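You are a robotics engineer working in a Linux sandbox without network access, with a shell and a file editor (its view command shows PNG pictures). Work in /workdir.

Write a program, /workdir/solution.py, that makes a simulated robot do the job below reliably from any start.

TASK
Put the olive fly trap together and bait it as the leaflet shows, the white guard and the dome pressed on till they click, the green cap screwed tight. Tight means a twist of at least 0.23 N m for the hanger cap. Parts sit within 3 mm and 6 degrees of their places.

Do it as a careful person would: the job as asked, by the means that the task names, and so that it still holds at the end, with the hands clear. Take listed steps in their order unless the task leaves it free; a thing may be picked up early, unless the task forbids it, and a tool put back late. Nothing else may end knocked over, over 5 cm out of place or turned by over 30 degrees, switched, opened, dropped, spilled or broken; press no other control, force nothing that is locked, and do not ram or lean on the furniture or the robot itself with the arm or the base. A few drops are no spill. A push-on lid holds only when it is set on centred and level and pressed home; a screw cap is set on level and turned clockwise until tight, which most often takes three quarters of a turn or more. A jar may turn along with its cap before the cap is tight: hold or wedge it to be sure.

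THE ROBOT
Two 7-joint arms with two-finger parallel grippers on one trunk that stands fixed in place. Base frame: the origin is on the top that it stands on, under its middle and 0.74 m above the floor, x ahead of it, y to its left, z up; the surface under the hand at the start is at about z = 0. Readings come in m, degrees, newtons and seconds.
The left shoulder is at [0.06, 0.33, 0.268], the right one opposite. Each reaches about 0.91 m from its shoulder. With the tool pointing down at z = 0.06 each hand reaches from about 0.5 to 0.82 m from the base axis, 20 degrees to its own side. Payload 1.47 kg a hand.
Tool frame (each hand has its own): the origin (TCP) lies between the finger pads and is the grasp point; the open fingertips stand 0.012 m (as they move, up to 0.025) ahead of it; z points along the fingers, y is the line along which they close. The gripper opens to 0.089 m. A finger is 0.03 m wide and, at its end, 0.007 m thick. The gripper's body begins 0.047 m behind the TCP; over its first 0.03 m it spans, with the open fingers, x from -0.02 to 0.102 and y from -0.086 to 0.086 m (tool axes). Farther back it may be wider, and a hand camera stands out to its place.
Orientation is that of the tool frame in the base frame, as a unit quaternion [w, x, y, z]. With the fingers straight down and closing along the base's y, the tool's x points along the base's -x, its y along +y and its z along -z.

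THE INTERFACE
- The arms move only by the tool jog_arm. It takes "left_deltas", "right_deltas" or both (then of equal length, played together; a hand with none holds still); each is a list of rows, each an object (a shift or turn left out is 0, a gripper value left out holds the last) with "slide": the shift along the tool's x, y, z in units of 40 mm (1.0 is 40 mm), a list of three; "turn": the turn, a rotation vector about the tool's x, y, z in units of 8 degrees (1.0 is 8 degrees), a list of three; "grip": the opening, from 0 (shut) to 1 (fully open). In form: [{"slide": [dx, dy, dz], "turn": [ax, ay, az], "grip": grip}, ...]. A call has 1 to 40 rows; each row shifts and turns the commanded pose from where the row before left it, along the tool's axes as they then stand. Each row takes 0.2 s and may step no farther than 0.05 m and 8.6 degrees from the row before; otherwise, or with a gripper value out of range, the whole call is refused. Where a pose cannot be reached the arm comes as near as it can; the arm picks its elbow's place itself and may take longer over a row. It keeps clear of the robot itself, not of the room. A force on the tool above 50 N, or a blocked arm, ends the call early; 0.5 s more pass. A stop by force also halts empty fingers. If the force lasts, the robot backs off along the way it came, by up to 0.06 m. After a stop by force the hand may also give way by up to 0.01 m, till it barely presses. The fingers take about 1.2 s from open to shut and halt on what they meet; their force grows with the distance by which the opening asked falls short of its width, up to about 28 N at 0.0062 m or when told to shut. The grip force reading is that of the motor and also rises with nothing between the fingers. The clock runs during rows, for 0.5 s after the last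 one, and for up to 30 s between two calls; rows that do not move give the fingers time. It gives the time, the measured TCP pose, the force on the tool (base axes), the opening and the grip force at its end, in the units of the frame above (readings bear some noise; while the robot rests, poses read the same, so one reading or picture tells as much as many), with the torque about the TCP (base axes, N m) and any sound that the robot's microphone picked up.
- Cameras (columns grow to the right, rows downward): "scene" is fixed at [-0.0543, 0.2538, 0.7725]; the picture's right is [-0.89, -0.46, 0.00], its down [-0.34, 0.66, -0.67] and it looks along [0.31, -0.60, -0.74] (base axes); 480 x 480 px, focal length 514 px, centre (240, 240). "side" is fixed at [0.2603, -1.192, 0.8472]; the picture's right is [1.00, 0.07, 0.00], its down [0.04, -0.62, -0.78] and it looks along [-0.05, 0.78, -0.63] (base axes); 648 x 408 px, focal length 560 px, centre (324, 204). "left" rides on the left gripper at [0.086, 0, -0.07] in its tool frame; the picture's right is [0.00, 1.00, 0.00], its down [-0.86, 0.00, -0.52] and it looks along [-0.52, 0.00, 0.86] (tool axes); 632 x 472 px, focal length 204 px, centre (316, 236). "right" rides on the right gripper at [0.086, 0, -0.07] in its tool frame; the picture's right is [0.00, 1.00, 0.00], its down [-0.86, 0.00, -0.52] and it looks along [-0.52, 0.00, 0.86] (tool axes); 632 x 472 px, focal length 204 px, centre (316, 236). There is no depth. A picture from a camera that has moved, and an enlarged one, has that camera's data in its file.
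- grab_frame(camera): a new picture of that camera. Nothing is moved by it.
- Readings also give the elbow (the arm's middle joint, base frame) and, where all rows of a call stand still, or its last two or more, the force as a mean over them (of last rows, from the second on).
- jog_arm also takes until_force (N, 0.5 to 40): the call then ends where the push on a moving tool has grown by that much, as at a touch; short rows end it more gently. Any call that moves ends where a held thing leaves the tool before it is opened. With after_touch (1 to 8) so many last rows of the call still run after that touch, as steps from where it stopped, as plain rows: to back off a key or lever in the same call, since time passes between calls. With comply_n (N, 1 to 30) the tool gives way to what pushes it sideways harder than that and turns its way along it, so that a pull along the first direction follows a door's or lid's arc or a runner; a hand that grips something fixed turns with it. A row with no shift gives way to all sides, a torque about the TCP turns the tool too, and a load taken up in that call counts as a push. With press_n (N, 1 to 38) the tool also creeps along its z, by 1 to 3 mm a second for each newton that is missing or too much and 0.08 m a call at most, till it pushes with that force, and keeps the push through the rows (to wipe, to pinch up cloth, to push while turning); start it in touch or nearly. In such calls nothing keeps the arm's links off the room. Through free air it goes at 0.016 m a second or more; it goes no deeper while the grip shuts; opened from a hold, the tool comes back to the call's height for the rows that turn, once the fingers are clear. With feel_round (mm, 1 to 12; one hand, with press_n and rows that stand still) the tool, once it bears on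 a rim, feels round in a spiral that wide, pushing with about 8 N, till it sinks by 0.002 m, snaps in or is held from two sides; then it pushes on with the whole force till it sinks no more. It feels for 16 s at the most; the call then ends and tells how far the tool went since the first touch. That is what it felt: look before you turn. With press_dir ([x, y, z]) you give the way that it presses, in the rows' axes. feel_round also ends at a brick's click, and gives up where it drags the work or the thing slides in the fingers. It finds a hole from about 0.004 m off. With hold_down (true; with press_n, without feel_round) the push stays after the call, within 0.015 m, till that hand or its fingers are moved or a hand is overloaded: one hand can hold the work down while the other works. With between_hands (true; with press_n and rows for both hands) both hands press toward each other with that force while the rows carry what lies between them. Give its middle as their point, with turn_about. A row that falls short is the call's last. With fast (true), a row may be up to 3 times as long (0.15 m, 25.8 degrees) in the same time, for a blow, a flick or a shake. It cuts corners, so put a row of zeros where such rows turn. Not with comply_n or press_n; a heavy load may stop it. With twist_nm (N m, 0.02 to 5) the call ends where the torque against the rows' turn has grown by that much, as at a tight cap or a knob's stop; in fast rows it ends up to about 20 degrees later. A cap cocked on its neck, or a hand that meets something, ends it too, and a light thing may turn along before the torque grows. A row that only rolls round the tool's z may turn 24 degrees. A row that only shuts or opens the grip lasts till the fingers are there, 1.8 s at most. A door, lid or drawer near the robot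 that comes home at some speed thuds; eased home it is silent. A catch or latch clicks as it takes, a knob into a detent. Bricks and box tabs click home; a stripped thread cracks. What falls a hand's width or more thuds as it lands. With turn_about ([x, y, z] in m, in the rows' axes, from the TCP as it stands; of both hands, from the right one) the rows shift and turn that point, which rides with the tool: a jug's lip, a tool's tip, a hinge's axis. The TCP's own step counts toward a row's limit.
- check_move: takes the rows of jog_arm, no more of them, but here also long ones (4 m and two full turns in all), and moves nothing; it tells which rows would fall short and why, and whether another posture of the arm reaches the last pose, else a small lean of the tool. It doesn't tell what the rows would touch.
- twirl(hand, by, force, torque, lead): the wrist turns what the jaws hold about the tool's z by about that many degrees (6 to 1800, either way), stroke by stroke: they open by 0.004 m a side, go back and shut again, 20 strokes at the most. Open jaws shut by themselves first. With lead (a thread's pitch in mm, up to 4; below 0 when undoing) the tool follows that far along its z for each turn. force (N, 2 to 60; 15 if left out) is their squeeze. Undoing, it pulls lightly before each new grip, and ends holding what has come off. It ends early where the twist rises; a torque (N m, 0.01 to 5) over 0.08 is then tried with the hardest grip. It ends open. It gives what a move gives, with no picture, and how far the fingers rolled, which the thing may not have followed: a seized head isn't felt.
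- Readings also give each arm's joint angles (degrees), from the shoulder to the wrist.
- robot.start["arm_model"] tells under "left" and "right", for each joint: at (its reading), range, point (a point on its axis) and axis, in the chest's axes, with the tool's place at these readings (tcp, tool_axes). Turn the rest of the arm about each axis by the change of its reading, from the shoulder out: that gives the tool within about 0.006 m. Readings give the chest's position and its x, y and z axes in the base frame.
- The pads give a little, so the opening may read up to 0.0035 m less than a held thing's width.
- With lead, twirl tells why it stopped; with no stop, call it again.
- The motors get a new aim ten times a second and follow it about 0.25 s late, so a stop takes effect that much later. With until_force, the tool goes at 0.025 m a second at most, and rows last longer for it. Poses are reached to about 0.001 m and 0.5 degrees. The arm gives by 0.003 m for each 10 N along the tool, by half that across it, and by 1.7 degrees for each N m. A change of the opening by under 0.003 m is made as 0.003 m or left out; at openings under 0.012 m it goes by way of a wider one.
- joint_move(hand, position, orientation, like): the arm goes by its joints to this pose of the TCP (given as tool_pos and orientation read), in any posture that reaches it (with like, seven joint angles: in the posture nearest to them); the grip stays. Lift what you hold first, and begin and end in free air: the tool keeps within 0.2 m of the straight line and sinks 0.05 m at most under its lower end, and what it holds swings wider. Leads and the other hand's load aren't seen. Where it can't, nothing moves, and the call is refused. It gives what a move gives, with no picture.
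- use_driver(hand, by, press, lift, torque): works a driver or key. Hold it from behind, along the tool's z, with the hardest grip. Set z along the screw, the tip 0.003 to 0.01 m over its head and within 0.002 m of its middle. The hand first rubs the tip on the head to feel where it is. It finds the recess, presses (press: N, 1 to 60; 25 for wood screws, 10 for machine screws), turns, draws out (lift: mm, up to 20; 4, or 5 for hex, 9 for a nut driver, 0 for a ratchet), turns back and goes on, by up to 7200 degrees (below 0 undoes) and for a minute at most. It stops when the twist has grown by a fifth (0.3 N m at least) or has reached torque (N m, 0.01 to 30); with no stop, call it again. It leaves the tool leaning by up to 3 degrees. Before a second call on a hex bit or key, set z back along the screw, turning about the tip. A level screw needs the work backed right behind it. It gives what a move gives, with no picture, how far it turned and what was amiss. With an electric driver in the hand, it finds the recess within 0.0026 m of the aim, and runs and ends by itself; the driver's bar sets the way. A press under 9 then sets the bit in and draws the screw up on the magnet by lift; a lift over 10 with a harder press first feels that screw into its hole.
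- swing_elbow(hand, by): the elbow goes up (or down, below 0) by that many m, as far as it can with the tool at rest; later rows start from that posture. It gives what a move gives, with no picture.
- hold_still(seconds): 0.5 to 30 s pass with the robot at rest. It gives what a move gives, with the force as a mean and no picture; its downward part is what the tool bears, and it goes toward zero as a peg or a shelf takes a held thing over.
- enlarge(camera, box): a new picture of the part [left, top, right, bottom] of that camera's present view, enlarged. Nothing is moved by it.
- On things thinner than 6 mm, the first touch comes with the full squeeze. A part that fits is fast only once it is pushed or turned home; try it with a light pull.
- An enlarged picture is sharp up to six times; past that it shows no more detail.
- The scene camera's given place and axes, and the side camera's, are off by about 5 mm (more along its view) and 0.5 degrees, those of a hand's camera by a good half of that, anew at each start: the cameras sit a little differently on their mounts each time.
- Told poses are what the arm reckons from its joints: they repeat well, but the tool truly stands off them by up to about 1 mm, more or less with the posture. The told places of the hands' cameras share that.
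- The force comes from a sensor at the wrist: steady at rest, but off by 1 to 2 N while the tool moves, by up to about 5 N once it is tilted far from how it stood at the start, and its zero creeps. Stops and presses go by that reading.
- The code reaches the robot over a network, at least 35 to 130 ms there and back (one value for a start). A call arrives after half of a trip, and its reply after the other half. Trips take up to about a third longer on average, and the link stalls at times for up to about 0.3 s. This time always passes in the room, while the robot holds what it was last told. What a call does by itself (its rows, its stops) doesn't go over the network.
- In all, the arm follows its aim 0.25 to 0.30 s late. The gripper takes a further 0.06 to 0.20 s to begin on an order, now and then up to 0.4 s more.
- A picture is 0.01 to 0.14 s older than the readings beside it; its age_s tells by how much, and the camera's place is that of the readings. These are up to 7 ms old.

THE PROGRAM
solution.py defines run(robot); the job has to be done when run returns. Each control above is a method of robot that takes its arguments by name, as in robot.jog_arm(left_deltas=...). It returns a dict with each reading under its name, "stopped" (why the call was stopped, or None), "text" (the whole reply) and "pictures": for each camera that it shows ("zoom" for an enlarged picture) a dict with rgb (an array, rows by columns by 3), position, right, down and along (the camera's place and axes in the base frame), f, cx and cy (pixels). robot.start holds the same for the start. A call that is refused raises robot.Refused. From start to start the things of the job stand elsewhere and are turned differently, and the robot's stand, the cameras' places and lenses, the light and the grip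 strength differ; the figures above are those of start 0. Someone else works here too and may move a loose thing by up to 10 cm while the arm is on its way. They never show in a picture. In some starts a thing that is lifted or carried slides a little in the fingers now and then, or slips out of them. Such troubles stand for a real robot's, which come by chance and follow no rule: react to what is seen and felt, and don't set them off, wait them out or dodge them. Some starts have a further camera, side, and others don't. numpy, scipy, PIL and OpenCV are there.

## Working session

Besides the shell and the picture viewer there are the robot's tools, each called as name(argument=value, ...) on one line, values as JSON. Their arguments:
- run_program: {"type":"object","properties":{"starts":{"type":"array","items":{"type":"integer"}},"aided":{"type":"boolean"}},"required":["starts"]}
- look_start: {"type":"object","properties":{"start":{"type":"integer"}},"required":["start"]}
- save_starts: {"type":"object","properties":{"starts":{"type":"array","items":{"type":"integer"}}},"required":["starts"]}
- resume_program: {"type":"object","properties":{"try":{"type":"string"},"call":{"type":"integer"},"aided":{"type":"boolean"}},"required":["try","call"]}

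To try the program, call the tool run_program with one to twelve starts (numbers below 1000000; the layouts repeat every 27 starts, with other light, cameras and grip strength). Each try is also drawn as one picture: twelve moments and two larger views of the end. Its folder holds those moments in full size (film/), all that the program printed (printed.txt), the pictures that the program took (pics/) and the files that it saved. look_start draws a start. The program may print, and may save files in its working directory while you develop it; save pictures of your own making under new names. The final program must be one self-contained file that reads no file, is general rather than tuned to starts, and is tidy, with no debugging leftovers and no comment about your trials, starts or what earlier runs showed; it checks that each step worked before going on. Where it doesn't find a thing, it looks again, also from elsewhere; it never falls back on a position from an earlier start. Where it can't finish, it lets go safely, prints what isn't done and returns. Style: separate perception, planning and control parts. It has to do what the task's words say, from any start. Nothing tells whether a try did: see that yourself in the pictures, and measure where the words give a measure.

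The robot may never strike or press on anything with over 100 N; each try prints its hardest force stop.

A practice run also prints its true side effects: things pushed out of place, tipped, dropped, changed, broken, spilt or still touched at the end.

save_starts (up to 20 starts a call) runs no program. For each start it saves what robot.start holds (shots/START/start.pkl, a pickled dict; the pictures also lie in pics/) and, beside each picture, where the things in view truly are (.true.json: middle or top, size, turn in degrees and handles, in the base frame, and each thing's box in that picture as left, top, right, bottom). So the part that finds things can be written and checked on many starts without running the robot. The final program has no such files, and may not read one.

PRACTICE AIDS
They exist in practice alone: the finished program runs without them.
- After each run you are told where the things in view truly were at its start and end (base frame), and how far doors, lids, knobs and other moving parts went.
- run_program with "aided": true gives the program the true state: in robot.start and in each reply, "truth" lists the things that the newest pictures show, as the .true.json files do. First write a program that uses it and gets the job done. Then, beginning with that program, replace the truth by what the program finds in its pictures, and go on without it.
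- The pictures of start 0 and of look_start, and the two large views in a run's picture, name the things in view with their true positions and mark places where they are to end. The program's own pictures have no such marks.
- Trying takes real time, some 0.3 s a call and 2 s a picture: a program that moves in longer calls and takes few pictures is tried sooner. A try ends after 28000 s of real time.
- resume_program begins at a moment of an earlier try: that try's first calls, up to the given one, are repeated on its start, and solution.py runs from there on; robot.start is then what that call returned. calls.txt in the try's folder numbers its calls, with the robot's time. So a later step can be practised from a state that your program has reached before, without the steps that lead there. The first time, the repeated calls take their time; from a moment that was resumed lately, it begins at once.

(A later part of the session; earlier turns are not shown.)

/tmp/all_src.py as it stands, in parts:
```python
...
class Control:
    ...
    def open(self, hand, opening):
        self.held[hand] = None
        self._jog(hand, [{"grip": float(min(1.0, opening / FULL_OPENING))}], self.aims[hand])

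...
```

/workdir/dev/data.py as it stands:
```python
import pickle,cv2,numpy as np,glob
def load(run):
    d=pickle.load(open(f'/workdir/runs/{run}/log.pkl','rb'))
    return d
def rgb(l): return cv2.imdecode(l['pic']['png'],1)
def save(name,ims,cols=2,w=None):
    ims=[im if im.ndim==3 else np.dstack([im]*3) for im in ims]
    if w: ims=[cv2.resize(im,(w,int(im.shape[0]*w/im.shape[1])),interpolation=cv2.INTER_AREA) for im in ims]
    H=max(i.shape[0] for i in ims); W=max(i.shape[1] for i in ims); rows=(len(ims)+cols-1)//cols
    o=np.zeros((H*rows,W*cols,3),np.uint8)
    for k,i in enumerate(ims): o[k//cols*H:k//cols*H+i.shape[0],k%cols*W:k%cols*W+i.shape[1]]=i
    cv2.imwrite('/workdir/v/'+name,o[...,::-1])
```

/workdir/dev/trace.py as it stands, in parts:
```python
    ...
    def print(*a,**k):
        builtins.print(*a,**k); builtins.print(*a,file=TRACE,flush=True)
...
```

```bash
cd /workdir; cat src/e_control.py dev/trace.py dev/lib.py; ls runs/025* 
```

```text
# ======================================================================================
# Control
# ======================================================================================

class Control:
    """Moves the arms, and tells what they feel and hear."""

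    def __init__(self, robot):
        self.robot, self.reading = robot, robot.start
        self.held = dict.fromkeys(HANDS)
        self.aims = {hand: self.tool(hand) for hand in HANDS}
        self.clicks = 0

    def tool(self, hand):
        w, x, y, z = self.reading[f"{hand}_orientation"]
        return pose(self.reading[f"{hand}_tool_pos"], Rotation.from_quat([x, y, z, w]).as_matrix())

    def opening(self, hand):
        return self.reading[f"{hand}_width"]

    def joints(self, hand):
        return np.array(self.reading[f"{hand}_joint angles"])

    def twist(self, hand):
        return self.reading[f"{hand}_ft_torque"][2]

    def _note(self, hand, reading, aim=None, feeling=False):
        """Takes in a reply. True if the call ended at the touch that it was feeling for.

        Rows count from the commanded pose, which the arm follows only to within its play: so that
        pose is kept here, and taken from the readings only when the robot has changed it.
        """
        self.reading = reading
        kept = aim is not None and not reading.get("stopped") and np.abs((aim - self.tool(hand)) * [0.1, 0.1, 0.1, 1]).max() < 0.0018
        self.aims[hand] = aim if kept else self.tool(hand)
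        self.clicks += any(sound in str(reading.get("heard", "")) for sound in ("snap", "click"))
        stopped = reading.get("stopped") or ""
        if self.held[hand] and ("left the tool" in stopped or self.opening(hand) < self.held[hand] - 0.006):
            self.held[hand] = None
            raise Setback("it slipped out of the fingers")
        if stopped and not feeling:
            raise Setback(f"the arm {stopped}")
        if any("out of reach" in key for key in reading):
            raise Setback("the arm fell short")
        return bool(stopped)

    def _jog(self, hand, rows, aim=None, **options):
        try:
            reading = self.robot.jog_arm(**{f"{hand}_deltas": rows}, **options)
        except self.robot.Refused as refusal:
            raise Setback(f"a move was refused: {refusal}") from refusal
        return self._note(hand, reading, aim, "until_force" in options or "twist_nm" in options)

    @staticmethod
    def _row(start, goal):
        step = np.linalg.inv(start) @ goal
        return {"slide": (step[:3, 3] / 0.04).tolist(), "turn": (Rotation.from_matrix(step[:3, :3]).as_rotvec(degrees=True) / 8).tolist()}

    @staticmethod
    def _pace_out(start, path, stride):
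        """Poses along a path, about a stride or a matching turn apart."""
        corners = [start, *path]
        turns = [Rotation.from_matrix(a[:3, :3].T @ b[:3, :3]).as_rotvec() for a, b in zip(corners, path)]
        legs = [max(np.linalg.norm(b[:3, 3] - a[:3, 3]) / stride, np.degrees(np.linalg.norm(spin)) / 7, 1e-6)
                for a, b, spin in zip(corners, path, turns)]
        marks = np.concatenate([[0], np.cumsum(legs)])
        poses = []
        for mark in np.linspace(0, marks[-1], int(np.ceil(marks[-1])) + 1)[1:]:
            i = min(np.searchsorted(marks, mark), len(legs)) - 1
            share, a, b = (mark - marks[i]) / legs[i], corners[i], path[i]
            poses.append(pose(a[:3, 3] + share * (b[:3, 3] - a[:3, 3]), a[:3, :3] @ Rotation.from_rotvec(share * turns[i]).as_matrix()))
        return poses

    def can_follow(self, hand, path):
        """Whether the robot itself finds every pose of a path in reach."""
        poses = [self.aims[hand]] + self._pace_out(self.aims[hand], path, 0.02)
        poses = [poses[i] for i in np.linspace(0, len(poses) - 1, min(len(poses), 41)).round().astype(int)]
        try:
            reply = self.robot.check_move(**{f"{hand}_deltas": [self._row(a, b) for a, b in zip(poses, poses[1:])]})
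        except self.robot.Refused:
            return False
        return not any("fall short" in key for key in reply)

    def follow(self, hand, path, stride=0.022, **options):
        """Moves along a path, a stride at a time. True if it ended early at a touch that was asked for."""
        poses = self._pace_out(self.aims[hand], path, stride)
        for first in range(0, len(poses), 40):
            part = poses[first:first + 40]
            if self._jog(hand, [self._row(a, b) for a, b in zip([self.aims[hand]] + part, part)], part[-1], **options):
                return True
        return False

    def rise(self, hand, height, stride=0.015):
        self.follow(hand, [raised(self.aims[hand], height)], stride)

    def feel_down(self, hand, goal, force=4.0, stride=0.002):
        """Moves slowly to a pose. True if it met something on the way."""
        return self.follow(hand, [goal], stride, until_force=force)

    def take_posture(self, hand, tool, posture):
        """Goes to a pose by the joints. False if the robot finds no way there."""
        x, y, z, w = Rotation.from_matrix(tool[:3, :3]).as_quat().tolist()
        try:
            reading = self.robot.joint_move(hand=hand, position=tool[:3, 3].tolist(), orientation=[w, x, y, z], like=posture.tolist())
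        except self.robot.Refused:
            return False
        self._note(hand, reading, tool)
        return True

    def open(self, hand, opening):
        self.held[hand] = None
        self._jog(hand, [{"grip": float(min(1.0, opening / FULL_OPENING))}], self.aims[hand])

    def shut(self, hand, width):
        """Shuts the fingers. True if they hold something of about this width."""
        self._jog(hand, [{"grip": 0.0}], self.aims[hand])
        if abs(self.opening(hand) - width) < 0.003:
            self.held[hand] = self.opening(hand)
        return self.held[hand] is not None

    def press_till_click(self, hand):
        """Pushes down, harder each time, till something clicks. True if it did."""
        clicks = self.clicks
        for force in (20, 28, 35, 40):
            self.feel_down(hand, raised(self.tool(hand), -0.03), force, 0.0015)
            if self.clicks > clicks:
                return True
        return False

    def roll(self, hand, degrees, step, **options):
        """Turns the tool about its axis; clockwise from above is positive. True if a twist ended it."""
        count = int(np.ceil(abs(degrees) / step))
        return self._jog(hand, [{"turn": [0.0, 0.0, degrees / count / 8]}] * count, **options)

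    def bear(self, hand, force, degrees=0.0):
        """Pushes down with a force, turns clockwise and rests, so that the twist can be read."""
        rows = [{"turn": [0.0, 0.0, degrees / 16]}] * 2 + [{}] * 3 if degrees else [{}] * 8
        self._jog(hand, rows, press_n=force)


import pickle
LOG=[]; TRACE=open('trace.txt','w')
def _trace():
    import time,inspect,builtins
    global print
    def print(*a,**k):
        builtins.print(*a,**k); builtins.print(*a,file=TRACE,flush=True)
    def tr(*a): builtins.print(*a,file=TRACE,flush=True)
    def stack(n=3): return '<'.join([f.function for f in inspect.stack(0)[2:10] if f.function not in('rise','take_posture','swing','_jog','follow','retry','<lambda>','run','wrapper','<module>','travel','reach','_view','_close_view','<listcomp>')][:n])
    note=Control._note
    def _note(self,hand,reading,aim=None,feeling=False):
        self.reading=reading
        T=self.tool(hand); y,l=attitude(T); q=reading[hand+'_joint angles']
        tr('  %6.1f %s %-28s p%s y%4.0f l%3.0f w%.1f F%s Tz%.2f q3 %.0f q6 %.0f q7 %.0f %s %s'%(reading['time'],hand[0],stack(),(T[:3,3]*1000).round(1).tolist(),y,l,reading[hand+'_width']*1000,reading[hand+'_force'],reading[hand+'_ft_torque'][2],q[2],q[5],q[6],(reading.get('stopped') or '')[:90],{k:str(v)[:100] for k,v in reading.items() if k=='heard' or 'reach' in k} or ''))
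        return note(self,hand,reading,aim,feeling)
    Control._note=_note
    cf=Control.can_follow
    def can_follow(self,hand,path):
        real=self.robot.check_move; got=[]
        class P:
            Refused=self.robot.Refused
            def check_move(s,**kw):
                r=real(**kw); got.append(r['text']); return r
        robot=self.robot; self.robot=P()
        try: ok=cf(self,hand,path)
        finally: self.robot=robot
        if not ok: tr('   CANNOT',hand,path[-1][:3,3].round(3),np.round(attitude(path[-1])),(got or ['refused'])[0][:230].replace('\n',' '))
        return ok
    Control.can_follow=can_follow
    def state(w): return dict(frames=[None if t.frame is None else t.frame.copy() for t in w.things],seats=[t.seat for t in w.things])
    shoot=Eyes.shoot
    def shoot2(s,hand,point=None,radius=None):
        shot=shoot(s,hand,point,radius); p=dict(shot.picture); p['png']=cv2.imencode('.jpg',p.pop('rgb'),[1,97])[1]
        LOG.append(dict(tag='survey',hand=hand,pic=p,time=s.control.reading['time'],tools={h:s.control.tool(h) for h in HANDS},openings={h:s.control.opening(h) for h in HANDS},joints={h:s.control.joints(h) for h in HANDS},**state(s.world)))
        return shot
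    Eyes.shoot=shoot2
    def wrap_eye(name):
        f=getattr(Eyes,name)
        def wrapper(s,*a):
            n=len(LOG); before=state(s.world); r=f(s,*a); w=s.world
            th=next((x for x in a if isinstance(x,Thing)),None); ld=next((x for x in a if isinstance(x,Load)),None)
            if len(LOG)>n: LOG[n].update(tag=name,thing=th and w.things.index(th),load=ld and (w.things.index(ld.thing),ld.hold,ld.width),result=r,after=state(w))
            ch=[]
            for t,b in zip(w.things,before['frames']):
                if t.seat is not None or (b is None and t.frame is None): continue
                if t.frame is None: ch.append(t.shape.name+' LOST')
                elif b is None: ch.append('%s at %s tilt %.0f h %.0f'%(t.shape.name,(t.middle*1000).round().tolist(),t.tilt,heading(t.frame[:3,2 if t.tilt>20 else 0])))
                elif b is not t.frame and np.abs(b-t.frame).max()>1e-6: ch.append('%s %s turn %.0f'%(t.shape.name,((t.middle-carry(b,t.shape.middle))*1000).round(1).tolist(),np.degrees(Rotation.from_matrix(b[:3,:3].T@t.frame[:3,:3]).magnitude())))
            if name=='hold': r2='same' if r is ld.hold else 'CHANGED %s lean %.0f'%(((carry(r,ld.thing.shape.middle)-carry(ld.hold,ld.thing.shape.middle))*1000).round(1).tolist(),upright_lean(r)-upright_lean(ld.hold))
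            else: r2=r
            tr('     #%d %s %s -> %s  %s'%(n,name,(th or (ld and ld.thing)).shape.name if th or ld else '',r2,'; '.join(ch)))
            if name=='take_stock': STOCK.update(colours=s.table_colours,mounts=s.mounts,leaflet=w.leaflet_front,boxes=w.box_front,after=state(w))
            return r
        setattr(Eyes,name,wrapper)
    for name in('glance','watch','refine','hold','sits','take_stock'): wrap_eye(name)
STOCK={}
_trace()
def run(robot):
    import time; t=time.time()
    try: Job(robot).run()
    finally:
        pickle.dump(dict(log=LOG,stock=STOCK,start={k:v for k,v in robot.start.items() if k!='pictures'}),open('log.pkl','wb')); print('real',round(time.time()-t),'cpu',round(time.process_time()),'pictures',len(LOG))
import sys,os,glob,pickle,time
sys.path.insert(0,'/workdir/dev')
from data import *
src=''.join(open(f'/workdir/src/{n}.py').read() for n in ('a_geometry','b_things','c_perception','d_planning','e_control','f_job') if os.path.exists(f'/workdir/src/{n}.py'))
open('/tmp/all_src.py','w').write(src)
exec(compile(src,'/tmp/all_src.py','exec'))
RUNS=sorted((os.path.basename(os.path.dirname(p)) for p in glob.glob('/workdir/runs/02[13]*/log.pkl')),key=lambda r:int(r.split('start')[1]))
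SHAPES={'fly trap base':BASE,'bait tablet':TABLET,'bee guard':GUARD,'trap dome':DOME,'lure cage':CAGE,'scent lure':LURE,'hanger cap':CAP}
def true_frame(t):
    shape=SHAPES[t['name']]; c=np.array(t['centre'],float)
    if t['tilt']<8: return pose([c[0],c[1],t['foot_top_z'][0]],turn(UP,t['yaw']))
    a=level_direction(t['yaw'])
    return shape.resting(c-a*(0.011 if shape is CAP else 0),a)
def picture(l): return dict(l['pic'],rgb=rgb(l))
def arms_of(start):
    chest=pose(start["chest position"],np.array(start["chest axes"]).T)
    return {hand:Arm(start["arm_model"][hand],chest) for hand in HANDS}
def greys(d):
    rng=np.random.default_rng(0); grey={}
    for l in d['log']:
        if l['tag']!='survey': continue
        p=l['pic']; im=rgb(l); R=np.column_stack([p['right'],p['down'],p['along']])
        X=np.column_stack([rng.uniform(.15,.42,3000),rng.uniform(-.4,.4,3000),np.zeros(3000)]); q=(X-p['position'])@R
        uv=np.column_stack([p['cx']+p['f']*q[:,0]/q[:,2],p['cy']+p['f']*q[:,1]/q[:,2]])
        ok=(q[:,2]>0)&(uv[:,0]>0)&(uv[:,0]<631)&(uv[:,1]>0)&(uv[:,1]<260)
        grey.setdefault(l['hand'],[]).append(im[uv[ok,1].astype(int),uv[ok,0].astype(int)])
    return {h:np.median(np.vstack(v),0) for h,v in grey.items()}
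def draw(view,im,outlines,col=(255,0,255),r=1):
    for o in outlines:
        for p in view.pixels(o.points): cv2.circle(im,tuple((p*16).round().astype(int).tolist()),r*12,col,-1,cv2.LINE_AA,4)
    return im
def label(im,text,y=24):
    cv2.putText(im,text,(5,y),0,.7,(0,0,0),4); cv2.putText(im,text,(5,y),0,.7,(255,255,0),2); return im
class FakeControl:
    def __init__(s): s.l=None
    def tool(s,h): return s.l['tools'][h]
    def opening(s,h): return s.l['openings'][h]
    def joints(s,h): return s.l['joints'][h]
class FakeRobot:
    def __init__(s,c,d):
        s.c=c; s.start={'pictures':{h:picture(next(l for l in d['log'] if l['hand']==h and l['tag']=='survey')) for h in HANDS}}
    def grab_frame(s,camera): return {'pictures':{camera:picture(s.c.l)}}
    def enlarge(s,camera,box): return {'pictures':{'zoom':picture(s.c.l)}}
def setup(run,stock=True):
    d=load(run); arms=arms_of(d['start']); c=FakeControl(); c.l=d['log'][0]; w=World(); e=Eyes(FakeRobot(c,d),c,arms,w)
    shots=[]
    for l in d['log']:
        if l['tag']=='survey': c.l=l; shots.append(e.shoot(l['hand']))
    f=f'/tmp/stock_{run}.pkl'
    if stock or not os.path.exists(f):
        e.take_stock(shots); pickle.dump((e.table_colours,e.mounts,w.leaflet_front,w.box_front),open(f,'wb'))
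    else: e.table_colours,e.mounts,w.leaflet_front,w.box_front=pickle.load(open(f,'rb'))
    return d,c,w,e,shots
def compare(th,truth):
    c=[t for t in truth if SHAPES.get(t['name']) is th.shape]
    if not c: return 'not in truth' if th.frame is not None else None
    if th.frame is None: return 'MISSING'
    mid=carry(th.frame,[0,0,th.shape.top/2]); t=min(c,key=lambda t:np.linalg.norm(t['centre']-mid))
    s='%.1f'%(np.linalg.norm((t['centre']-mid)[:2])*1000)
    if min(abs(th.tilt-t['tilt']),abs(180-th.tilt-t['tilt']))>20: s+=' TILT(%d/%d)'%(th.tilt,t['tilt'])
    elif th.shape is BASE: s+=' y%.1f'%wrap(heading(th.frame[:3,0])-t['yaw'],180)
    elif th.shape is CAP and t['tilt']>45: s+=' h%.0f'%wrap(heading(th.frame[:3,2])-t['yaw'])
    return s
runs/025_start10:
calls.txt
film
film.png
log.pkl
pics
printed.txt
solution.py
trace.txt

runs/025_start11:
calls.txt
film
film.png
log.pkl
pics
printed.txt
solution.py
trace.txt

runs/025_start12:
calls.txt
film
film.png
log.pkl
pics
printed.txt
solution.py
trace.txt

runs/025_start13:
calls.txt
film
film.png
log.pkl
pics
printed.txt
solution.py
trace.txt

runs/025_start2:
calls.txt
film
film.png
log.pkl
pics
printed.txt
solution.py
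trace.txt

runs/025_start3:
calls.txt
film
film.png
log.pkl
pics
printed.txt
solution.py
trace.txt

runs/025_start4:
calls.txt
film
film.png
log.pkl
pics
printed.txt
solution.py
trace.txt

runs/025_start5:
calls.txt
film
film.png
log.pkl
pics
printed.txt
solution.py
trace.txt

runs/025_start6:
calls.txt
film
film.png
log.pkl
pics
printed.txt
solution.py
trace.txt

runs/025_start7:
calls.txt
film
film.png
log.pkl
pics
printed.txt
solution.py
trace.txt

runs/025_start8:
calls.txt
film
film.png
log.pkl
pics
printed.txt
solution.py
trace.txt

runs/025_start9:
calls.txt
film
film.png
log.pkl
pics
printed.txt
solution.py
trace.txt
```

```bash
cd /workdir; for s in 2 4 5; do echo == $s; grep -v "^ *[0-9.]* [lr] " runs/025_start$s/trace.txt | cut -c1-220 | tail -45; done
```

```text
== 2
     #31 refine dome -> None  dome [-0.2, -0.2, 0.0] turn 0
     #32 hold dome -> same  
     #33 watch base -> False  base [0.1, 0.4, 0.0] turn 0
     #34 sits dome -> True  base [0.6, 1.0, 0.0] turn 0
     #35 glance  -> False  
     #36 watch lure cage -> True  lure cage [-49.0, 33.9, 0.0] turn 0
lure cage: it is not where it was
     #37 glance  -> False  lure cage [-15.7, 10.7, 0.0] turn 0
     #38 watch lure cage -> False  lure cage [0.0, -0.1, 0.0] turn 0
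     #39 refine lure cage -> None  lure cage [-0.2, -0.0, 0.0] turn 0
     #40 hold lure cage -> same  
     #41 watch base -> False  base [0.1, -0.0, 0.0] turn 0
     #42 sits lure cage -> True  base [-0.2, 0.1, 0.0] turn 0
     #43 glance  -> False  
     #44 watch scent lure -> False  scent lure [-0.9, 0.7, 0.0] turn 0
     #45 refine scent lure -> None  scent lure [-0.1, 0.2, 0.0] turn 0
     #46 hold scent lure -> same  
     #47 watch base -> False  base [0.5, 0.1, 0.0] turn 0
     #48 sits scent lure -> True  base [0.5, -0.3, 0.0] turn 0
     #49 glance  -> False  
     #50 watch hanger cap -> False  hanger cap [1.2, -0.0, 0.0] turn 0
     #51 refine hanger cap -> None  
     #51 hold hanger cap -> same  
     #52 glance  -> False  hanger cap [2.5, -0.7, 0.0] turn 0
     #53 watch hanger cap -> False  hanger cap [0.0, -0.6, 0.0] turn 0
     #54 refine hanger cap -> None  
hanger cap: it slipped out of the fingers
     #55 watch hanger cap -> True  hanger cap [-2.2, 3.5, 0.0] turn 105
     #54 glance  -> True  hanger cap at [451.0, -348.0, 25.0] tilt 90 h -109
hanger cap: no hand can take it where it is
hanger cap: no hand can take it where it is
hanger cap: no hand can take it where it is
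hanger cap: no hand can take it where it is
hanger cap: no hand can take it where it is
hanger cap: no hand can take it where it is
hanger cap: no hand can take it where it is
hanger cap: no hand can take it where it is
hanger cap: no hand can take it where it is
hanger cap: no hand can take it where it is
hanger cap: no hand can take it where it is
hanger cap: no hand can take it where it is
hanger cap: no hand can take it where it is
hanger cap: no hand can take it where it is
Stopped: hanger cap did not work out. Not done: hanger cap.
real 540 cpu 49 pictures 56
== 4
     #30 glance  -> False  dome [2.0, -0.1, 0.0] turn 0
     #31 watch dome -> False  dome [-0.2, -0.2, 0.0] turn 0
     #32 refine dome -> None  dome [0.2, 0.2, 0.0] turn 0
     #33 hold dome -> same  
     #34 watch base -> False  base [0.5, -0.2, 0.0] turn 0
     #35 sits dome -> True  base [0.4, -0.6, 0.0] turn 0
     #36 glance  -> False  
     #37 watch lure cage -> False  lure cage [-1.2, -0.6, 0.0] turn 0
     #38 refine lure cage -> None  
     #38 hold lure cage -> same  
     #39 glance  -> False  lure cage [2.2, 0.9, 0.0] turn 0
     #40 watch lure cage -> False  lure cage [-0.3, 0.0, 0.0] turn 0
     #41 refine lure cage -> None  lure cage [0.2, -0.2, 0.0] turn 0
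     #42 hold lure cage -> same  
     #43 watch base -> False  base [-0.0, 0.2, 0.0] turn 0
     #44 sits lure cage -> True  base [-0.3, 0.4, 0.0] turn 0
     #45 glance  -> False  
     #46 watch scent lure -> False  scent lure [2.0, -0.4, 0.0] turn 0
     #47 refine scent lure -> None  scent lure [-0.1, 0.5, 0.0] turn 0
     #48 hold scent lure -> same  
     #49 watch base -> False  base [-0.9, -0.8, 0.0] turn 0
     #50 sits scent lure -> True  base [-0.4, 0.2, 0.0] turn 0
     #51 glance  -> False  
     #52 watch hanger cap -> False  hanger cap [-0.3, -1.3, 0.0] turn 2
     #53 refine hanger cap -> None  
hanger cap: it slipped out of the fingers
     #54 watch hanger cap -> False  hanger cap [0.4, 2.5, 0.0] turn 1
     #53 glance  -> True  hanger cap at [424.0, -505.0, 25.0] tilt 90 h -101
hanger cap: no hand can take it where it is
hanger cap: no hand can take it where it is
hanger cap: no hand can take it where it is
hanger cap: no hand can take it where it is
hanger cap: no hand can take it where it is
hanger cap: no hand can take it where it is
hanger cap: no hand can take it where it is
hanger cap: no hand can take it where it is
hanger cap: no hand can take it where it is
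hanger cap: no hand can take it where it is
hanger cap: no hand can take it where it is
hanger cap: no hand can take it where it is
hanger cap: no hand can take it where it is
hanger cap: no hand can take it where it is
hanger cap: no hand can take it where it is
Stopped: hanger cap did not work out. Not done: hanger cap.
real 499 cpu 45 pictures 55
== 5
     #51 hold hanger cap -> same  
     #52 glance  -> False  
     #53 watch hanger cap -> False  hanger cap [0.6, 1.0, 0.0] turn 0
     #54 refine hanger cap -> None  
     #54 hold hanger cap -> same  
hanger cap: the arm stopped in row 8 (right hand): the arm was blocked (arm near the robot's body); the commanded pose is now the measured one
backing off: the arm stopped in row 4 (right hand): the arm was blocked (arm near the robot's body); the commanded pose is now the measured one
hanger cap: the arm stopped in row 2 (right hand): the arm was blocked (arm near the robot's body); the commanded pose is now the measured one
backing off: the arm stopped in row 1 (right hand): the arm was blocked (arm near the robot's body); the commanded pose is now the measured one
hanger cap: the arm stopped in row 1 (right hand): the arm was blocked (arm near the robot's body); the commanded pose is now the measured one
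backing off: the arm stopped in row 1 (right hand): the arm was blocked (arm near the robot's body); the commanded pose is now the measured one
hanger cap: the arm stopped in row 1 (right hand): the arm was blocked (arm near the robot's body); the commanded pose is now the measured one
backing off: the arm stopped in row 1 (right hand): the arm was blocked (arm near the robot's body); the commanded pose is now the measured one
hanger cap: the arm stopped in row 1 (right hand): the arm was blocked (arm near the robot's body); the commanded pose is now the measured one
backing off: the arm stopped in row 1 (right hand): the arm was blocked (arm near the robot's body); the commanded pose is now the measured one
hanger cap: the arm stopped in row 1 (right hand): the arm was blocked (arm near the robot's body); the commanded pose is now the measured one
backing off: the arm stopped in row 1 (right hand): the arm was blocked (arm near the robot's body); the commanded pose is now the measured one
hanger cap: the arm stopped in row 1 (right hand): the arm was blocked (arm near the robot's body); the commanded pose is now the measured one
backing off: the arm stopped in row 1 (right hand): the arm was blocked (arm near the robot's body); the commanded pose is now the measured one
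hanger cap: the arm stopped in row 1 (right hand): the arm was blocked (arm near the robot's body); the commanded pose is now the measured one
backing off: the arm stopped in row 1 (right hand): the arm was blocked (arm near the robot's body); the commanded pose is now the measured one
hanger cap: the arm stopped in row 1 (right hand): the arm was blocked (arm near the robot's body); the commanded pose is now the measured one
backing off: the arm stopped in row 1 (right hand): the arm was blocked (arm near the robot's body); the commanded pose is now the measured one
hanger cap: the arm stopped in row 1 (right hand): the arm was blocked (arm near the robot's body); the commanded pose is now the measured one
backing off: the arm stopped in row 1 (right hand): the arm was blocked (arm near the robot's body); the commanded pose is now the measured one
hanger cap: the arm stopped in row 1 (right hand): the arm was blocked (arm near the robot's body); the commanded pose is now the measured one
backing off: the arm stopped in row 1 (right hand): the arm was blocked (arm near the robot's body); the commanded pose is now the measured one
hanger cap: the arm stopped in row 1 (right hand): the arm was blocked (arm near the robot's body); the commanded pose is now the measured one
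backing off: the arm stopped in row 1 (right hand): the arm was blocked (arm near the robot's body); the commanded pose is now the measured one
hanger cap: the arm stopped in row 1 (right hand): the arm was blocked (arm near the robot's body); the commanded pose is now the measured one
backing off: the arm stopped in row 1 (right hand): the arm was blocked (arm near the robot's body); the commanded pose is now the measured one
hanger cap: the arm stopped in row 1 (right hand): the arm was blocked (arm near the robot's body); the commanded pose is now the measured one
backing off: the arm stopped in row 1 (right hand): the arm was blocked (arm near the robot's body); the commanded pose is now the measured one
hanger cap: the arm stopped in row 1 (right hand): the arm was blocked (arm near the robot's body); the commanded pose is now the measured one
backing off: the arm stopped in row 1 (right hand): the arm was blocked (arm near the robot's body); the commanded pose is now the measured one
Stopped: hanger cap did not work out. Not done: hanger cap.
withdrawing: the arm stopped in row 1 (right hand): the arm was blocked (arm near the robot's body); the commanded pose is now the measured one
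backing off: the arm stopped in row 1 (right hand): the arm was blocked (arm near the robot's body); the commanded pose is now the measured one
withdrawing: the arm stopped in row 1 (right hand): the arm was blocked (arm near the robot's body); the commanded pose is now the measured one
backing off: the arm stopped in row 1 (right hand): the arm was blocked (arm near the robot's body); the commanded pose is now the measured one
withdrawing: the arm stopped in row 1 (right hand): the arm was blocked (arm near the robot's body); the commanded pose is now the measured one
backing off: the arm stopped in row 1 (right hand): the arm was blocked (arm near the robot's body); the commanded pose is now the measured one
withdrawing: the arm stopped in row 1 (right hand): the arm was blocked (arm near the robot's body); the commanded pose is now the measured one
backing off: the arm stopped in row 1 (right hand): the arm was blocked (arm near the robot's body); the commanded pose is now the measured one
real 530 cpu 47 pictures 55
```

```bash
cd /workdir; grep -n "blocked" runs/025_start5/trace.txt | head; grep -n -B25 -m1 "blocked" runs/025_start5/trace.txt | cut -c1-250
```

```text
210:   334.4 r lift_to<back_off<set_down    p[394.7, -82.2, 126.4] y-150 l-56 w62.1 F[0.5, -1.6, -0.1] Tz0.19 q3 134 q6 -57 q7 13 stopped in row 8 (right hand): the arm was blocked (arm near the robot's body); the comman 
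211:hanger cap: the arm stopped in row 8 (right hand): the arm was blocked (arm near the robot's body); the commanded pose is now the measured one
212:   335.9 r lift_to<back_off<regain      p[395.1, -82.5, 151.5] y-150 l-56 w62.4 F[0.2, -1.7, -0.1] Tz0.18 q3 138 q6 -51 q7 0 stopped in row 4 (right hand): the arm was blocked (arm near the robot's body); the comman 
213:backing off: the arm stopped in row 4 (right hand): the arm was blocked (arm near the robot's body); the commanded pose is now the measured one
214:   336.9 r lift_to<leap<rest            p[395.3, -82.9, 151.6] y-150 l-56 w62.4 F[0.2, -1.8, -0.2] Tz0.19 q3 137 q6 -51 q7 0 stopped in row 2 (right hand): the arm was blocked (arm near the robot's body); the comman 
215:hanger cap: the arm stopped in row 2 (right hand): the arm was blocked (arm near the robot's body); the commanded pose is now the measured one
216:   337.7 r lift_to<back_off<regain      p[395.3, -82.9, 151.5] y-150 l-56 w62.1 F[0.6, -1.9, -0.6] Tz0.23 q3 137 q6 -51 q7 0 stopped in row 1 (right hand): the arm was blocked (arm near the robot's body); the comman 
217:backing off: the arm stopped in row 1 (right hand): the arm was blocked (arm near the robot's body); the commanded pose is now the measured one
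218:   338.9 r lift_to<leap<rest            p[395.3, -82.9, 151.4] y-150 l-56 w62.1 F[0.7, -2.1, -0.3] Tz0.25 q3 137 q6 -51 q7 0 stopped in row 1 (right hand): the arm was blocked (arm near the robot's body); the comman 
219:hanger cap: the arm stopped in row 1 (right hand): the arm was blocked (arm near the robot's body); the commanded pose is now the measured one
185-     #50 refine hanger cap -> None  hanger cap [-0.1, -0.8, 0.0] turn 0
186-   291.2 r shut<pick<take_something     p[270.2, -370.8, 34.2] y-148 l 20 w50.0 F[-0.4, 0.7, 1.0] Tz0.04 q3 -1 q6 44 q7 -20  
187-   295.6 r set_down<bring<mount         p[339.6, -306.9, 50.0] y -90 l 20 w50.0 F[-1.3, 0.2, 0.9] Tz0.06 q3 6 q6 37 q7 -49  
188-     #51 hold hanger cap -> same  
189-   296.5 r set_down<bring<mount         p[339.3, -307.4, 50.1] y -90 l 20 w50.0 F[-1.0, 0.2, 1.0] Tz0.05 q3 6 q6 37 q7 -49  
190-   299.2 r feel_down<set_down<bring     p[339.4, -307.4, 34.5] y -90 l 20 w50.0 F[-0.9, 0.6, 1.8] Tz0.04 q3 6 q6 34 q7 -45 stopped in row 11 (right hand): the force on the tool changed by as much as was asked; the 
191-   300.5 r open<let_go<set_down         p[339.5, -307.4, 34.4] y -90 l 20 w62.1 F[-0.8, 0.2, 1.3] Tz0.03 q3 6 q6 34 q7 -45  
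192-   302.4 r back_off<set_down<bring      p[338.9, -283.3, 100.3] y -90 l 20 w62.1 F[-0.7, 0.4, 1.4] Tz0.04 q3 8 q6 49 q7 -53  
193-   304.7 r lift_to<back_off<set_down    p[338.5, -283.4, 210.1] y -90 l 20 w62.1 F[-0.7, 0.3, 1.2] Tz0.04 q3 6 q6 70 q7 -62  
194-   308.2 r leap<way_to_grasp<take_something p[339.5, -323.5, 200.5] y  90 l 34 w62.1 F[1.3, -0.4, -1.4] Tz0.09 q3 -2 q6 74 q7 54  
195-   309.4 r open<pick<take_something     p[339.5, -323.4, 200.4] y  90 l 34 w68.0 F[1.1, -0.5, -1.4] Tz0.08 q3 -2 q6 74 q7 54  
196-   310.2 r pick<take_something<bring    p[339.5, -323.4, 200.4] y  90 l 34 w68.0 F[1.0, -0.8, -1.4] Tz0.07 q3 -2 q6 74 q7 54  
197-     #52 glance  -> False  
198-   312.0 r pick<take_something<bring    p[339.2, -323.6, 96.8] y  90 l 34 w68.0 F[1.2, -0.6, -1.1] Tz0.09 q3 -1 q6 56 q7 42  
199-     #53 watch hanger cap -> False  hanger cap [0.6, 1.0, 0.0] turn 0
200-   312.9 r pick<take_something<bring    p[339.7, -322.4, 92.7] y  90 l 34 w68.0 F[1.3, -0.6, -1.1] Tz0.10 q3 -1 q6 55 q7 41  
201-   316.7 r feel_down<pick<take_something p[340.1, -322.1, 30.9] y  90 l 34 w68.0 F[1.1, -0.2, -0.9] Tz0.08 q3 -1 q6 45 q7 30  
202-     #54 refine hanger cap -> None  
203-   317.6 r pick<take_something<bring    p[340.1, -322.1, 31.2] y  90 l 34 w68.0 F[1.1, -0.5, -1.4] Tz0.08 q3 -1 q6 45 q7 30  
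204-   319.6 r shut<pick<take_something     p[340.2, -322.1, 31.2] y  90 l 34 w50.0 F[0.9, -0.3, -1.0] Tz0.06 q3 -1 q6 45 q7 30  
205-   326.4 r set_down<bring<mount         p[394.3, -82.5, 47.0] y-150 l-56 w50.0 F[0.4, -2.2, -0.1] Tz0.25 q3 121 q6 -74 q7 65  
206-     #54 hold hanger cap -> same  
207-   327.4 r set_down<bring<mount         p[394.5, -82.4, 47.5] y-150 l-56 w50.0 F[0.6, -2.0, -0.5] Tz0.25 q3 121 q6 -74 q7 65  
208-   329.9 r feel_down<set_down<bring     p[394.8, -82.3, 32.5] y-150 l-56 w50.0 F[0.2, -1.8, 0.4] Tz0.18 q3 124 q6 -75 q7 66 stopped in row 10 (right hand): the force on the tool changed by as much as was asked; the 
209-   331.1 r open<let_go<set_down         p[394.8, -82.3, 32.5] y-150 l-56 w62.1 F[0.3, -1.7, 0.0] Tz0.19 q3 124 q6 -75 q7 66  
210:   334.4 r lift_to<back_off<set_down    p[394.7, -82.2, 126.4] y-150 l-56 w62.1 F[0.5, -1.6, -0.1] Tz0.19 q3 134 q6 -57 q7 13 stopped in row 8 (right hand): the arm was blocked (arm near the robot's body); the comman 
```

```bash
cd /workdir; for r in runs/024_start* runs/025_start*; do echo == $r; grep -B1 "^ *[0-9.]* [lr] set_down" $r/trace.txt | grep -v "#" | grep -v "^--" | cut -c1-170 | awk '{print}' | grep -A1 "shut<pick" | grep -v "^--"; done
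```

```text
== runs/024_start0
    61.8 r shut<pick<take_something     p[157.5, -181.3, 30.6] y-120 l 20 w20.3 F[-0.4, -0.3, 0.1] Tz0.01 q3 7 q6 45 q7 -3  
    67.5 r set_down<bring<mount         p[338.9, 151.9, 46.0] y -60 l 20 w20.3 F[0.4, 0.0, -0.4] Tz-0.02 q3 9 q6 64 q7 -39  
   118.1 r shut<pick<take_something     p[201.6, -393.0, 30.9] y-210 l 20 w20.3 F[-0.1, 0.0, 0.3] Tz0.00 q3 -1 q6 46 q7 3  
   123.9 r set_down<bring<mount         p[401.9, -208.0, 45.6] y-120 l 20 w20.3 F[-0.2, -0.4, -0.1] Tz0.00 q3 20 q6 51 q7 -20  
   319.8 r shut<pick<take_something     p[251.1, -484.8, 31.6] y-172 l 34 w50.0 F[0.2, 0.7, 0.5] Tz0.05 q3 -2 q6 56 q7 -16  
   333.3 r set_down<bring<mount         p[366.4, -666.0, 47.2] y-120 l-56 w50.0 F[1.3, 0.4, 0.1] Tz0.10 q3 -26 q6 93 q7 -158  
== runs/024_start1
    68.3 l shut<pick<take_something     p[233.3, 264.1, 31.3] y-225 l 20 w20.3 F[-0.1, -0.1, 0.4] Tz0.01 q3 1 q6 45 q7 -11  
    73.3 l set_down<bring<mount         p[400.0, 49.0, 45.8] y  90 l 20 w20.3 F[-0.1, -0.1, 0.0] Tz0.01 q3 10 q6 55 q7 -29  
   318.9 l shut<pick<take_something     p[266.0, -219.0, 31.0] y-168 l 34 w50.0 F[-0.4, -0.4, 0.4] Tz-0.05 q3 3 q6 65 q7 51  
   327.7 l set_down<bring<mount         p[216.3, -65.1, 46.5] y-240 l-56 w50.0 F[-0.6, -0.1, -0.3] Tz-0.03 q3 -4 q6 39 q7 175  
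   361.2 l shut<pick<take_something     p[218.5, -77.6, 33.0] y-270 l 20 w50.4 F[-0.6, -0.7, 0.2] Tz-0.02 q3 3 q6 58 q7 -12  
   364.8 l set_down<bring<mount         p[343.6, -135.1, 47.9] y-240 l 20 w50.4 F[-0.6, -0.8, -0.5] Tz-0.03 q3 -3 q6 73 q7 -2  
== runs/025_start10
    69.4 l shut<pick<take_something     p[241.3, 274.2, 30.9] y-180 l 20 w20.4 F[-0.1, 0.1, 0.3] Tz0.01 q3 1 q6 45 q7 8  
    73.8 l set_down<bring<mount         p[401.2, 248.4, 46.0] y-240 l 20 w20.4 F[-0.2, -0.3, -0.1] Tz-0.01 q3 4 q6 49 q7 -26  
   136.6 l shut<pick<take_something     p[240.1, 354.7, 30.8] y-165 l 20 w20.4 F[0.1, -0.2, 0.1] Tz-0.01 q3 -0 q6 46 q7 4  
   140.0 l set_down<bring<mount         p[335.0, 310.7, 56.1] y-207 l 20 w0.0 F[-0.2, 0.0, -0.1] Tz0.00 q3 8 q6 51 q7 -12 stopped in row 8 (left hand): the held thing lef
   391.0 r shut<pick<take_something     p[210.1, -293.9, 31.4] y-141 l 34 w50.0 F[-0.1, -0.2, 0.8] Tz0.02 q3 1 q6 56 q7 -7  
   402.8 r set_down<bring<mount         p[400.9, 118.9, 65.4] y -75 l-40 w10.4 F[0.0, 0.0, 0.6] Tz0.01 q3 17 q6 30 q7 -117 stopped in row 24 (right hand): the held thing 
== runs/025_start11
    67.2 r shut<pick<take_something     p[215.7, -224.5, 60.8] y-150 l 10 w32.7 F[-0.2, -0.1, -0.1] Tz0.00 q3 0 q6 47 q7 3  
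    70.0 r set_down<bring<mount         p[305.9, -183.0, 75.2] y-150 l 10 w32.7 F[-0.5, 0.4, -0.6] Tz0.01 q3 -1 q6 46 q7 1  
   134.2 l shut<pick<take_something     p[31.2, -90.3, 31.8] y-210 l 30 w20.5 F[0.0, 0.1, 0.2] Tz0.01 q3 5 q6 56 q7 34  
   139.7 l set_down<bring<mount         p[252.3, 180.1, 47.2] y-180 l 30 w20.5 F[0.3, -0.2, -0.4] Tz0.00 q3 -18 q6 57 q7 16  
   199.3 r shut<pick<take_something     p[52.1, -181.1, 31.5] y-120 l 30 w42.2 F[-0.4, -0.1, 0.1] Tz-0.01 q3 5 q6 53 q7 9  
   203.7 r set_down<bring<mount         p[155.2, -108.9, 104.2] y-120 l 30 w21.3 F[-0.5, 0.2, -0.3] Tz-0.01 q3 -2 q6 70 q7 4 stopped in row 10 (right hand): the held thin
   379.0 r shut<pick<take_something     p[18.2, -461.4, 31.5] y  59 l 34 w50.2 F[-0.6, -0.4, 0.5] Tz0.02 q3 -7 q6 56 q7 5  
   394.6 r set_down<bring<mount         p[149.5, -546.4, 71.3] y-246 l 13 w0.0 F[-0.3, -1.0, 0.3] Tz0.01 q3 15 q6 49 q7 -5 stopped in row 11 (right hand): the held thing 
   416.0 r shut<pick<take_something     p[139.1, -527.1, 31.1] y-259 l 34 w50.2 F[-1.1, -0.3, 1.0] Tz-0.03 q3 -4 q6 59 q7 3  
   436.2 r set_down<bring<mount         p[415.1, 17.2, 127.3] y -92 l-42 w49.8 F[-0.7, -1.3, 0.3] Tz-0.02 q3 25 q6 30 q7 -114  
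== runs/025_start12
    68.9 l shut<pick<take_something     p[223.6, 355.8, 32.1] y-150 l 30 w20.0 F[-0.1, -0.4, 0.5] Tz0.00 q3 0 q6 54 q7 7  
    74.5 l set_down<bring<mount         p[341.2, 67.8, 47.6] y-240 l 30 w20.0 F[-0.1, -0.5, 0.2] Tz-0.03 q3 28 q6 71 q7 0  
   146.6 r shut<pick<take_something     p[305.4, 197.3, 41.7] y-156 l  0 w20.4 F[0.2, -0.4, 0.5] Tz0.00 q3 -1 q6 45 q7 41  
   152.0 r set_down<bring<mount         p[344.7, 61.6, 52.7] y -60 l  0 w20.4 F[0.4, -0.2, 0.0] Tz0.00 q3 12 q6 37 q7 -61  
   198.0 r shut<pick<take_something     p[160.5, 193.2, 29.5] y-210 l 20 w41.6 F[0.5, -0.5, 0.6] Tz-0.01 q3 5 q6 34 q7 77  
   204.4 r set_down<bring<mount         p[308.4, -170.7, 43.8] y-180 l 20 w41.6 F[0.5, -0.4, 0.5] Tz-0.02 q3 -11 q6 49 q7 17  
   372.4 l shut<pick<take_something     p[195.8, -205.4, 33.8] y-183 l 20 w50.0 F[0.2, -0.7, 0.4] Tz-0.04 q3 4 q6 54 q7 54  
   377.0 l set_down<bring<mount         p[240.2, -95.1, 49.1] y-240 l 20 w50.0 F[0.2, -0.7, -0.2] Tz0.00 q3 5 q6 63 q7 7  
   405.5 r shut<pick<take_something     p[233.9, -79.3, 31.2] y -60 l 34 w50.0 F[0.3, -0.7, 1.1] Tz0.01 q3 3 q6 54 q7 -24  
   415.6 r set_down<bring<mount         p[337.3, -136.0, 47.0] y-240 l-56 w50.0 F[0.3, -0.4, 0.7] Tz-0.01 q3 123 q6 55 q7 136  
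   618.2 r shut<pick<take_something     p[290.5, 172.0, 145.0] y-120 l -0 w39.6 F[0.4, -0.1, 0.3] Tz-0.01 q3 2 q6 55 q7 6  
   622.2 r set_down<bring<mount         p[277.0, 105.7, 159.8] y -60 l -0 w39.6 F[0.5, -0.3, -1.5] Tz0.00 q3 9 q6 53 q7 -55  
== runs/025_start13
   144.9 r shut<pick<take_something     p[232.3, -222.2, 60.8] y-105 l 10 w32.6 F[0.2, 0.3, 0.1] Tz-0.01 q3 1 q6 44 q7 -32  
   152.8 r set_down<bring<mount         p[310.1, 164.7, 76.2] y -90 l 10 w32.6 F[0.2, 0.4, -0.7] Tz-0.01 q3 13 q6 61 q7 -17  
   472.7 r shut<pick<take_something     p[293.7, -422.0, 34.8] y-264 l 28 w50.6 F[0.3, 0.4, 0.6] Tz0.00 q3 -1 q6 48 q7 25  
   480.4 r set_down<bring<mount         p[396.4, -724.2, 56.3] y-240 l-58 w50.6 F[0.0, 0.5, -0.1] Tz-0.05 q3 33 q6 39 q7 157  
== runs/025_start2
    66.1 r shut<pick<take_something     p[55.4, -221.6, 32.1] y -90 l 30 w20.5 F[-1.0, -0.8, 0.0] Tz0.07 q3 -1 q6 55 q7 1  
    73.0 r set_down<bring<mount         p[374.3, -127.5, 48.1] y-240 l 30 w20.5 F[0.7, 0.3, -0.1] Tz0.05 q3 -35 q6 48 q7 39  
   323.9 r shut<pick<take_something     p[247.2, -406.2, 32.7] y-145 l 28 w49.9 F[0.8, -0.1, -0.1] Tz-0.05 q3 -2 q6 48 q7 -21  
   327.7 r set_down<bring<mount         p[331.7, -463.9, 47.9] y-120 l 28 w49.9 F[-0.2, 0.2, -0.7] Tz0.02 q3 -4 q6 44 q7 -38  
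   350.8 r shut<pick<take_something     p[325.6, -480.0, 30.9] y  60 l 34 w49.9 F[1.4, 1.2, 1.0] Tz0.05 q3 -2 q6 46 q7 32  
   358.4 r set_down<bring<mount         p[435.3, -366.0, 126.8] y-237 l 10 w20.5 F[1.0, 0.4, -0.2] Tz0.02 q3 16 q6 53 q7 40 stopped in row 13 (right hand): the held thing
== runs/025_start3
   145.6 r shut<pick<take_something     p[246.9, 40.6, 41.8] y-175 l -0 w20.5 F[-0.2, 0.1, -0.5] Tz0.01 q3 5 q6 30 q7 60  
   149.6 r set_down<bring<mount         p[306.1, 153.6, 81.2] y-159 l -0 w0.0 F[0.0, 0.2, 0.0] Tz0.01 q3 4 q6 45 q7 44 stopped in row 10 (right hand): the held thing left
   235.6 r shut<pick<take_something     p[217.0, -323.0, 119.4] y-180 l 20 w39.7 F[-0.3, 0.5, -0.4] Tz0.02 q3 0 q6 72 q7 2  
   239.0 r set_down<bring<mount         p[277.7, -198.0, 134.0] y-210 l 20 w39.7 F[-0.1, 0.4, -1.0] Tz0.02 q3 13 q6 64 q7 35  
   388.9 l shut<pick<take_something     p[84.2, -80.8, 38.4] y-253 l 10 w49.9 F[-0.1, 0.1, 0.3] Tz0.01 q3 3 q6 43 q7 11  
   393.0 l set_down<bring<mount         p[221.3, -158.2, 53.1] y-210 l 10 w49.9 F[0.3, 0.1, -0.6] Tz0.02 q3 -5 q6 51 q7 32  
   422.1 l shut<pick<take_something     p[260.0, -220.2, 30.8] y-170 l 34 w49.9 F[0.4, 0.2, 0.2] Tz0.02 q3 -6 q6 68 q7 48  
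   431.8 l set_down<bring<mount         p[343.4, -287.7, 57.5] y  60 l-57 w49.9 F[0.5, 0.0, 16.7] Tz0.01 q3 57 q6 21 q7 -98  
   465.8 r shut<pick<take_something     p[378.0, -240.6, 29.7] y  57 l 40 w49.9 F[-0.4, 0.2, 0.4] Tz-0.02 q3 -6 q6 32 q7 28  
   472.2 r set_down<bring<mount         p[371.7, -101.3, 64.6] y-168 l-39 w24.8 F[-0.4, -0.4, -0.2] Tz0.04 q3 24 q6 17 q7 143 stopped in row 25 (right hand): the held thi
== runs/025_start4
   240.5 l shut<pick<take_something     p[156.6, -268.2, 42.2] y-150 l 40 w35.6 F[0.1, 0.2, 2.1] Tz0.02 q3 5 q6 48 q7 60  
   243.9 l set_down<bring<mount         p[291.0, -220.5, 57.7] y-180 l 40 w35.6 F[0.4, 0.2, 1.3] Tz0.02 q3 2 q6 85 q7 46  
   321.9 r shut<pick<take_something     p[365.6, -486.8, 30.4] y  18 l 40 w50.2 F[1.2, -0.1, 0.7] Tz0.03 q3 -6 q6 33 q7 30  
   326.4 r set_down<bring<mount         p[357.7, -604.2, 68.8] y  86 l-20 w24.4 F[0.5, 0.5, 0.5] Tz-0.05 q3 -5 q6 24 q7 93 stopped in row 15 (right hand): the held thing 
== runs/025_start5
   197.3 l shut<pick<take_something     p[236.4, 316.6, 45.4] y-180 l 20 w35.1 F[-0.2, -0.1, 0.4] Tz0.01 q3 0 q6 50 q7 2  
   201.6 l set_down<bring<mount         p[344.9, 272.3, 60.6] y-240 l 20 w35.1 F[0.1, 0.4, -0.1] Tz0.00 q3 7 q6 49 q7 -28  
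   291.2 r shut<pick<take_something     p[270.2, -370.8, 34.2] y-148 l 20 w50.0 F[-0.4, 0.7, 1.0] Tz0.04 q3 -1 q6 44 q7 -20  
   295.6 r set_down<bring<mount         p[339.6, -306.9, 50.0] y -90 l 20 w50.0 F[-1.3, 0.2, 0.9] Tz0.06 q3 6 q6 37 q7 -49  
   319.6 r shut<pick<take_something     p[340.2, -322.1, 31.2] y  90 l 34 w50.0 F[0.9, -0.3, -1.0] Tz0.06 q3 -1 q6 45 q7 30  
   326.4 r set_down<bring<mount         p[394.3, -82.5, 47.0] y-150 l-56 w50.0 F[0.4, -2.2, -0.1] Tz0.25 q3 121 q6 -74 q7 65  
== runs/025_start6
    72.3 l shut<pick<take_something     p[273.6, 362.1, 31.2] y-180 l 20 w20.5 F[0.3, 0.0, -0.3] Tz0.00 q3 -0 q6 45 q7 -4  
    75.3 l set_down<bring<mount         p[342.3, 270.8, 45.9] y-150 l 20 w20.5 F[0.1, -0.2, -0.1] Tz-0.01 q3 6 q6 47 q7 23  
== runs/025_start7
    73.4 l shut<pick<take_something     p[148.2, -139.1, 60.8] y-180 l 10 w32.9 F[0.2, -0.4, 0.1] Tz0.00 q3 3 q6 41 q7 66  
    79.0 l set_down<bring<mount         p[304.5, 173.7, 76.1] y-210 l 10 w32.9 F[0.2, -0.6, -1.1] Tz0.00 q3 -14 q6 46 q7 5  
   346.6 r shut<pick<take_something     p[376.7, -538.0, 32.5] y-257 l 28 w50.0 F[-0.1, 0.3, 0.4] Tz0.02 q3 2 q6 58 q7 23  
   355.7 r set_down<bring<mount         p[334.9, -703.2, 49.9] y-150 l-58 w50.0 F[1.0, -0.5, -0.3] Tz0.12 q3 -5 q6 72 q7 -149  
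== runs/025_start8
    65.2 r shut<pick<take_something     p[255.7, -258.8, 61.0] y-165 l 10 w32.6 F[0.1, 0.4, -0.1] Tz0.02 q3 0 q6 45 q7 4  
    72.1 r set_down<bring<mount         p[305.2, 170.2, 76.2] y-180 l 10 w32.6 F[0.1, 0.0, -0.5] Tz0.01 q3 17 q6 54 q7 62  
== runs/025_start9
```

```bash
cd /workdir; ls runs/025_start2/film runs/025_start2/pics | tail -30; python - <<'E'
import pickle,numpy as np
for s in (2,4):
    d=pickle.load(open(f'runs/025_start{s}/log.pkl','rb'))
    A=np.arange(-1.1,1.1,0.01)
    for k in('leaflet','boxes'):
        f=d['stock'][k]; ok=np.isfinite(f); idx=np.flatnonzero(np.diff(np.r_[0,ok,0]))
        print(s,k,[(round(A[a],2),round(A[b-1],2),round(f[a],3),round(f[b-1],3)) for a,b in idx.reshape(-1,2)])
print(d['start']['arm_model']['right']['range'])
E
```

```text
227_zoom.json
227_zoom.png
235_zoom.json
235_zoom.png
246_left.json
246_left.png
248_zoom.json
248_zoom.png
251_zoom.json
251_zoom.png
256_zoom.json
256_zoom.png
257_zoom.json
257_zoom.png
265_zoom.json
265_zoom.png
273_right.json
273_right.png
275_zoom.json
275_zoom.png
282_zoom.json
282_zoom.png
295_right.json
295_right.png
297_zoom.json
297_zoom.png
312_right.json
312_right.png
313_zoom.json
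313_zoom.png
2 leaflet [(np.float64(-0.33), np.float64(0.09), np.float64(0.47), np.float64(0.47))]
2 boxes [(np.float64(-0.73), np.float64(-0.37), np.float64(0.494), np.float64(0.486)), (np.float64(0.17), np.float64(0.53), np.float64(0.483), np.float64(0.497))]
4 leaflet [(np.float64(-0.43), np.float64(-0.01), np.float64(0.485), np.float64(0.435))]
4 boxes [(np.float64(-0.83), np.float64(-0.47), np.float64(0.501), np.float64(0.479)), (np.float64(0.07), np.float64(0.43), np.float64(0.478), np.float64(0.492))]
[[-175.0, 175.0], [-116.0, 118.0], [-175.0, 175.0], [-3.0, 181.0], [-175.0, 175.0], [-95.0, 178.0], [-175.0, 175.0]]
```

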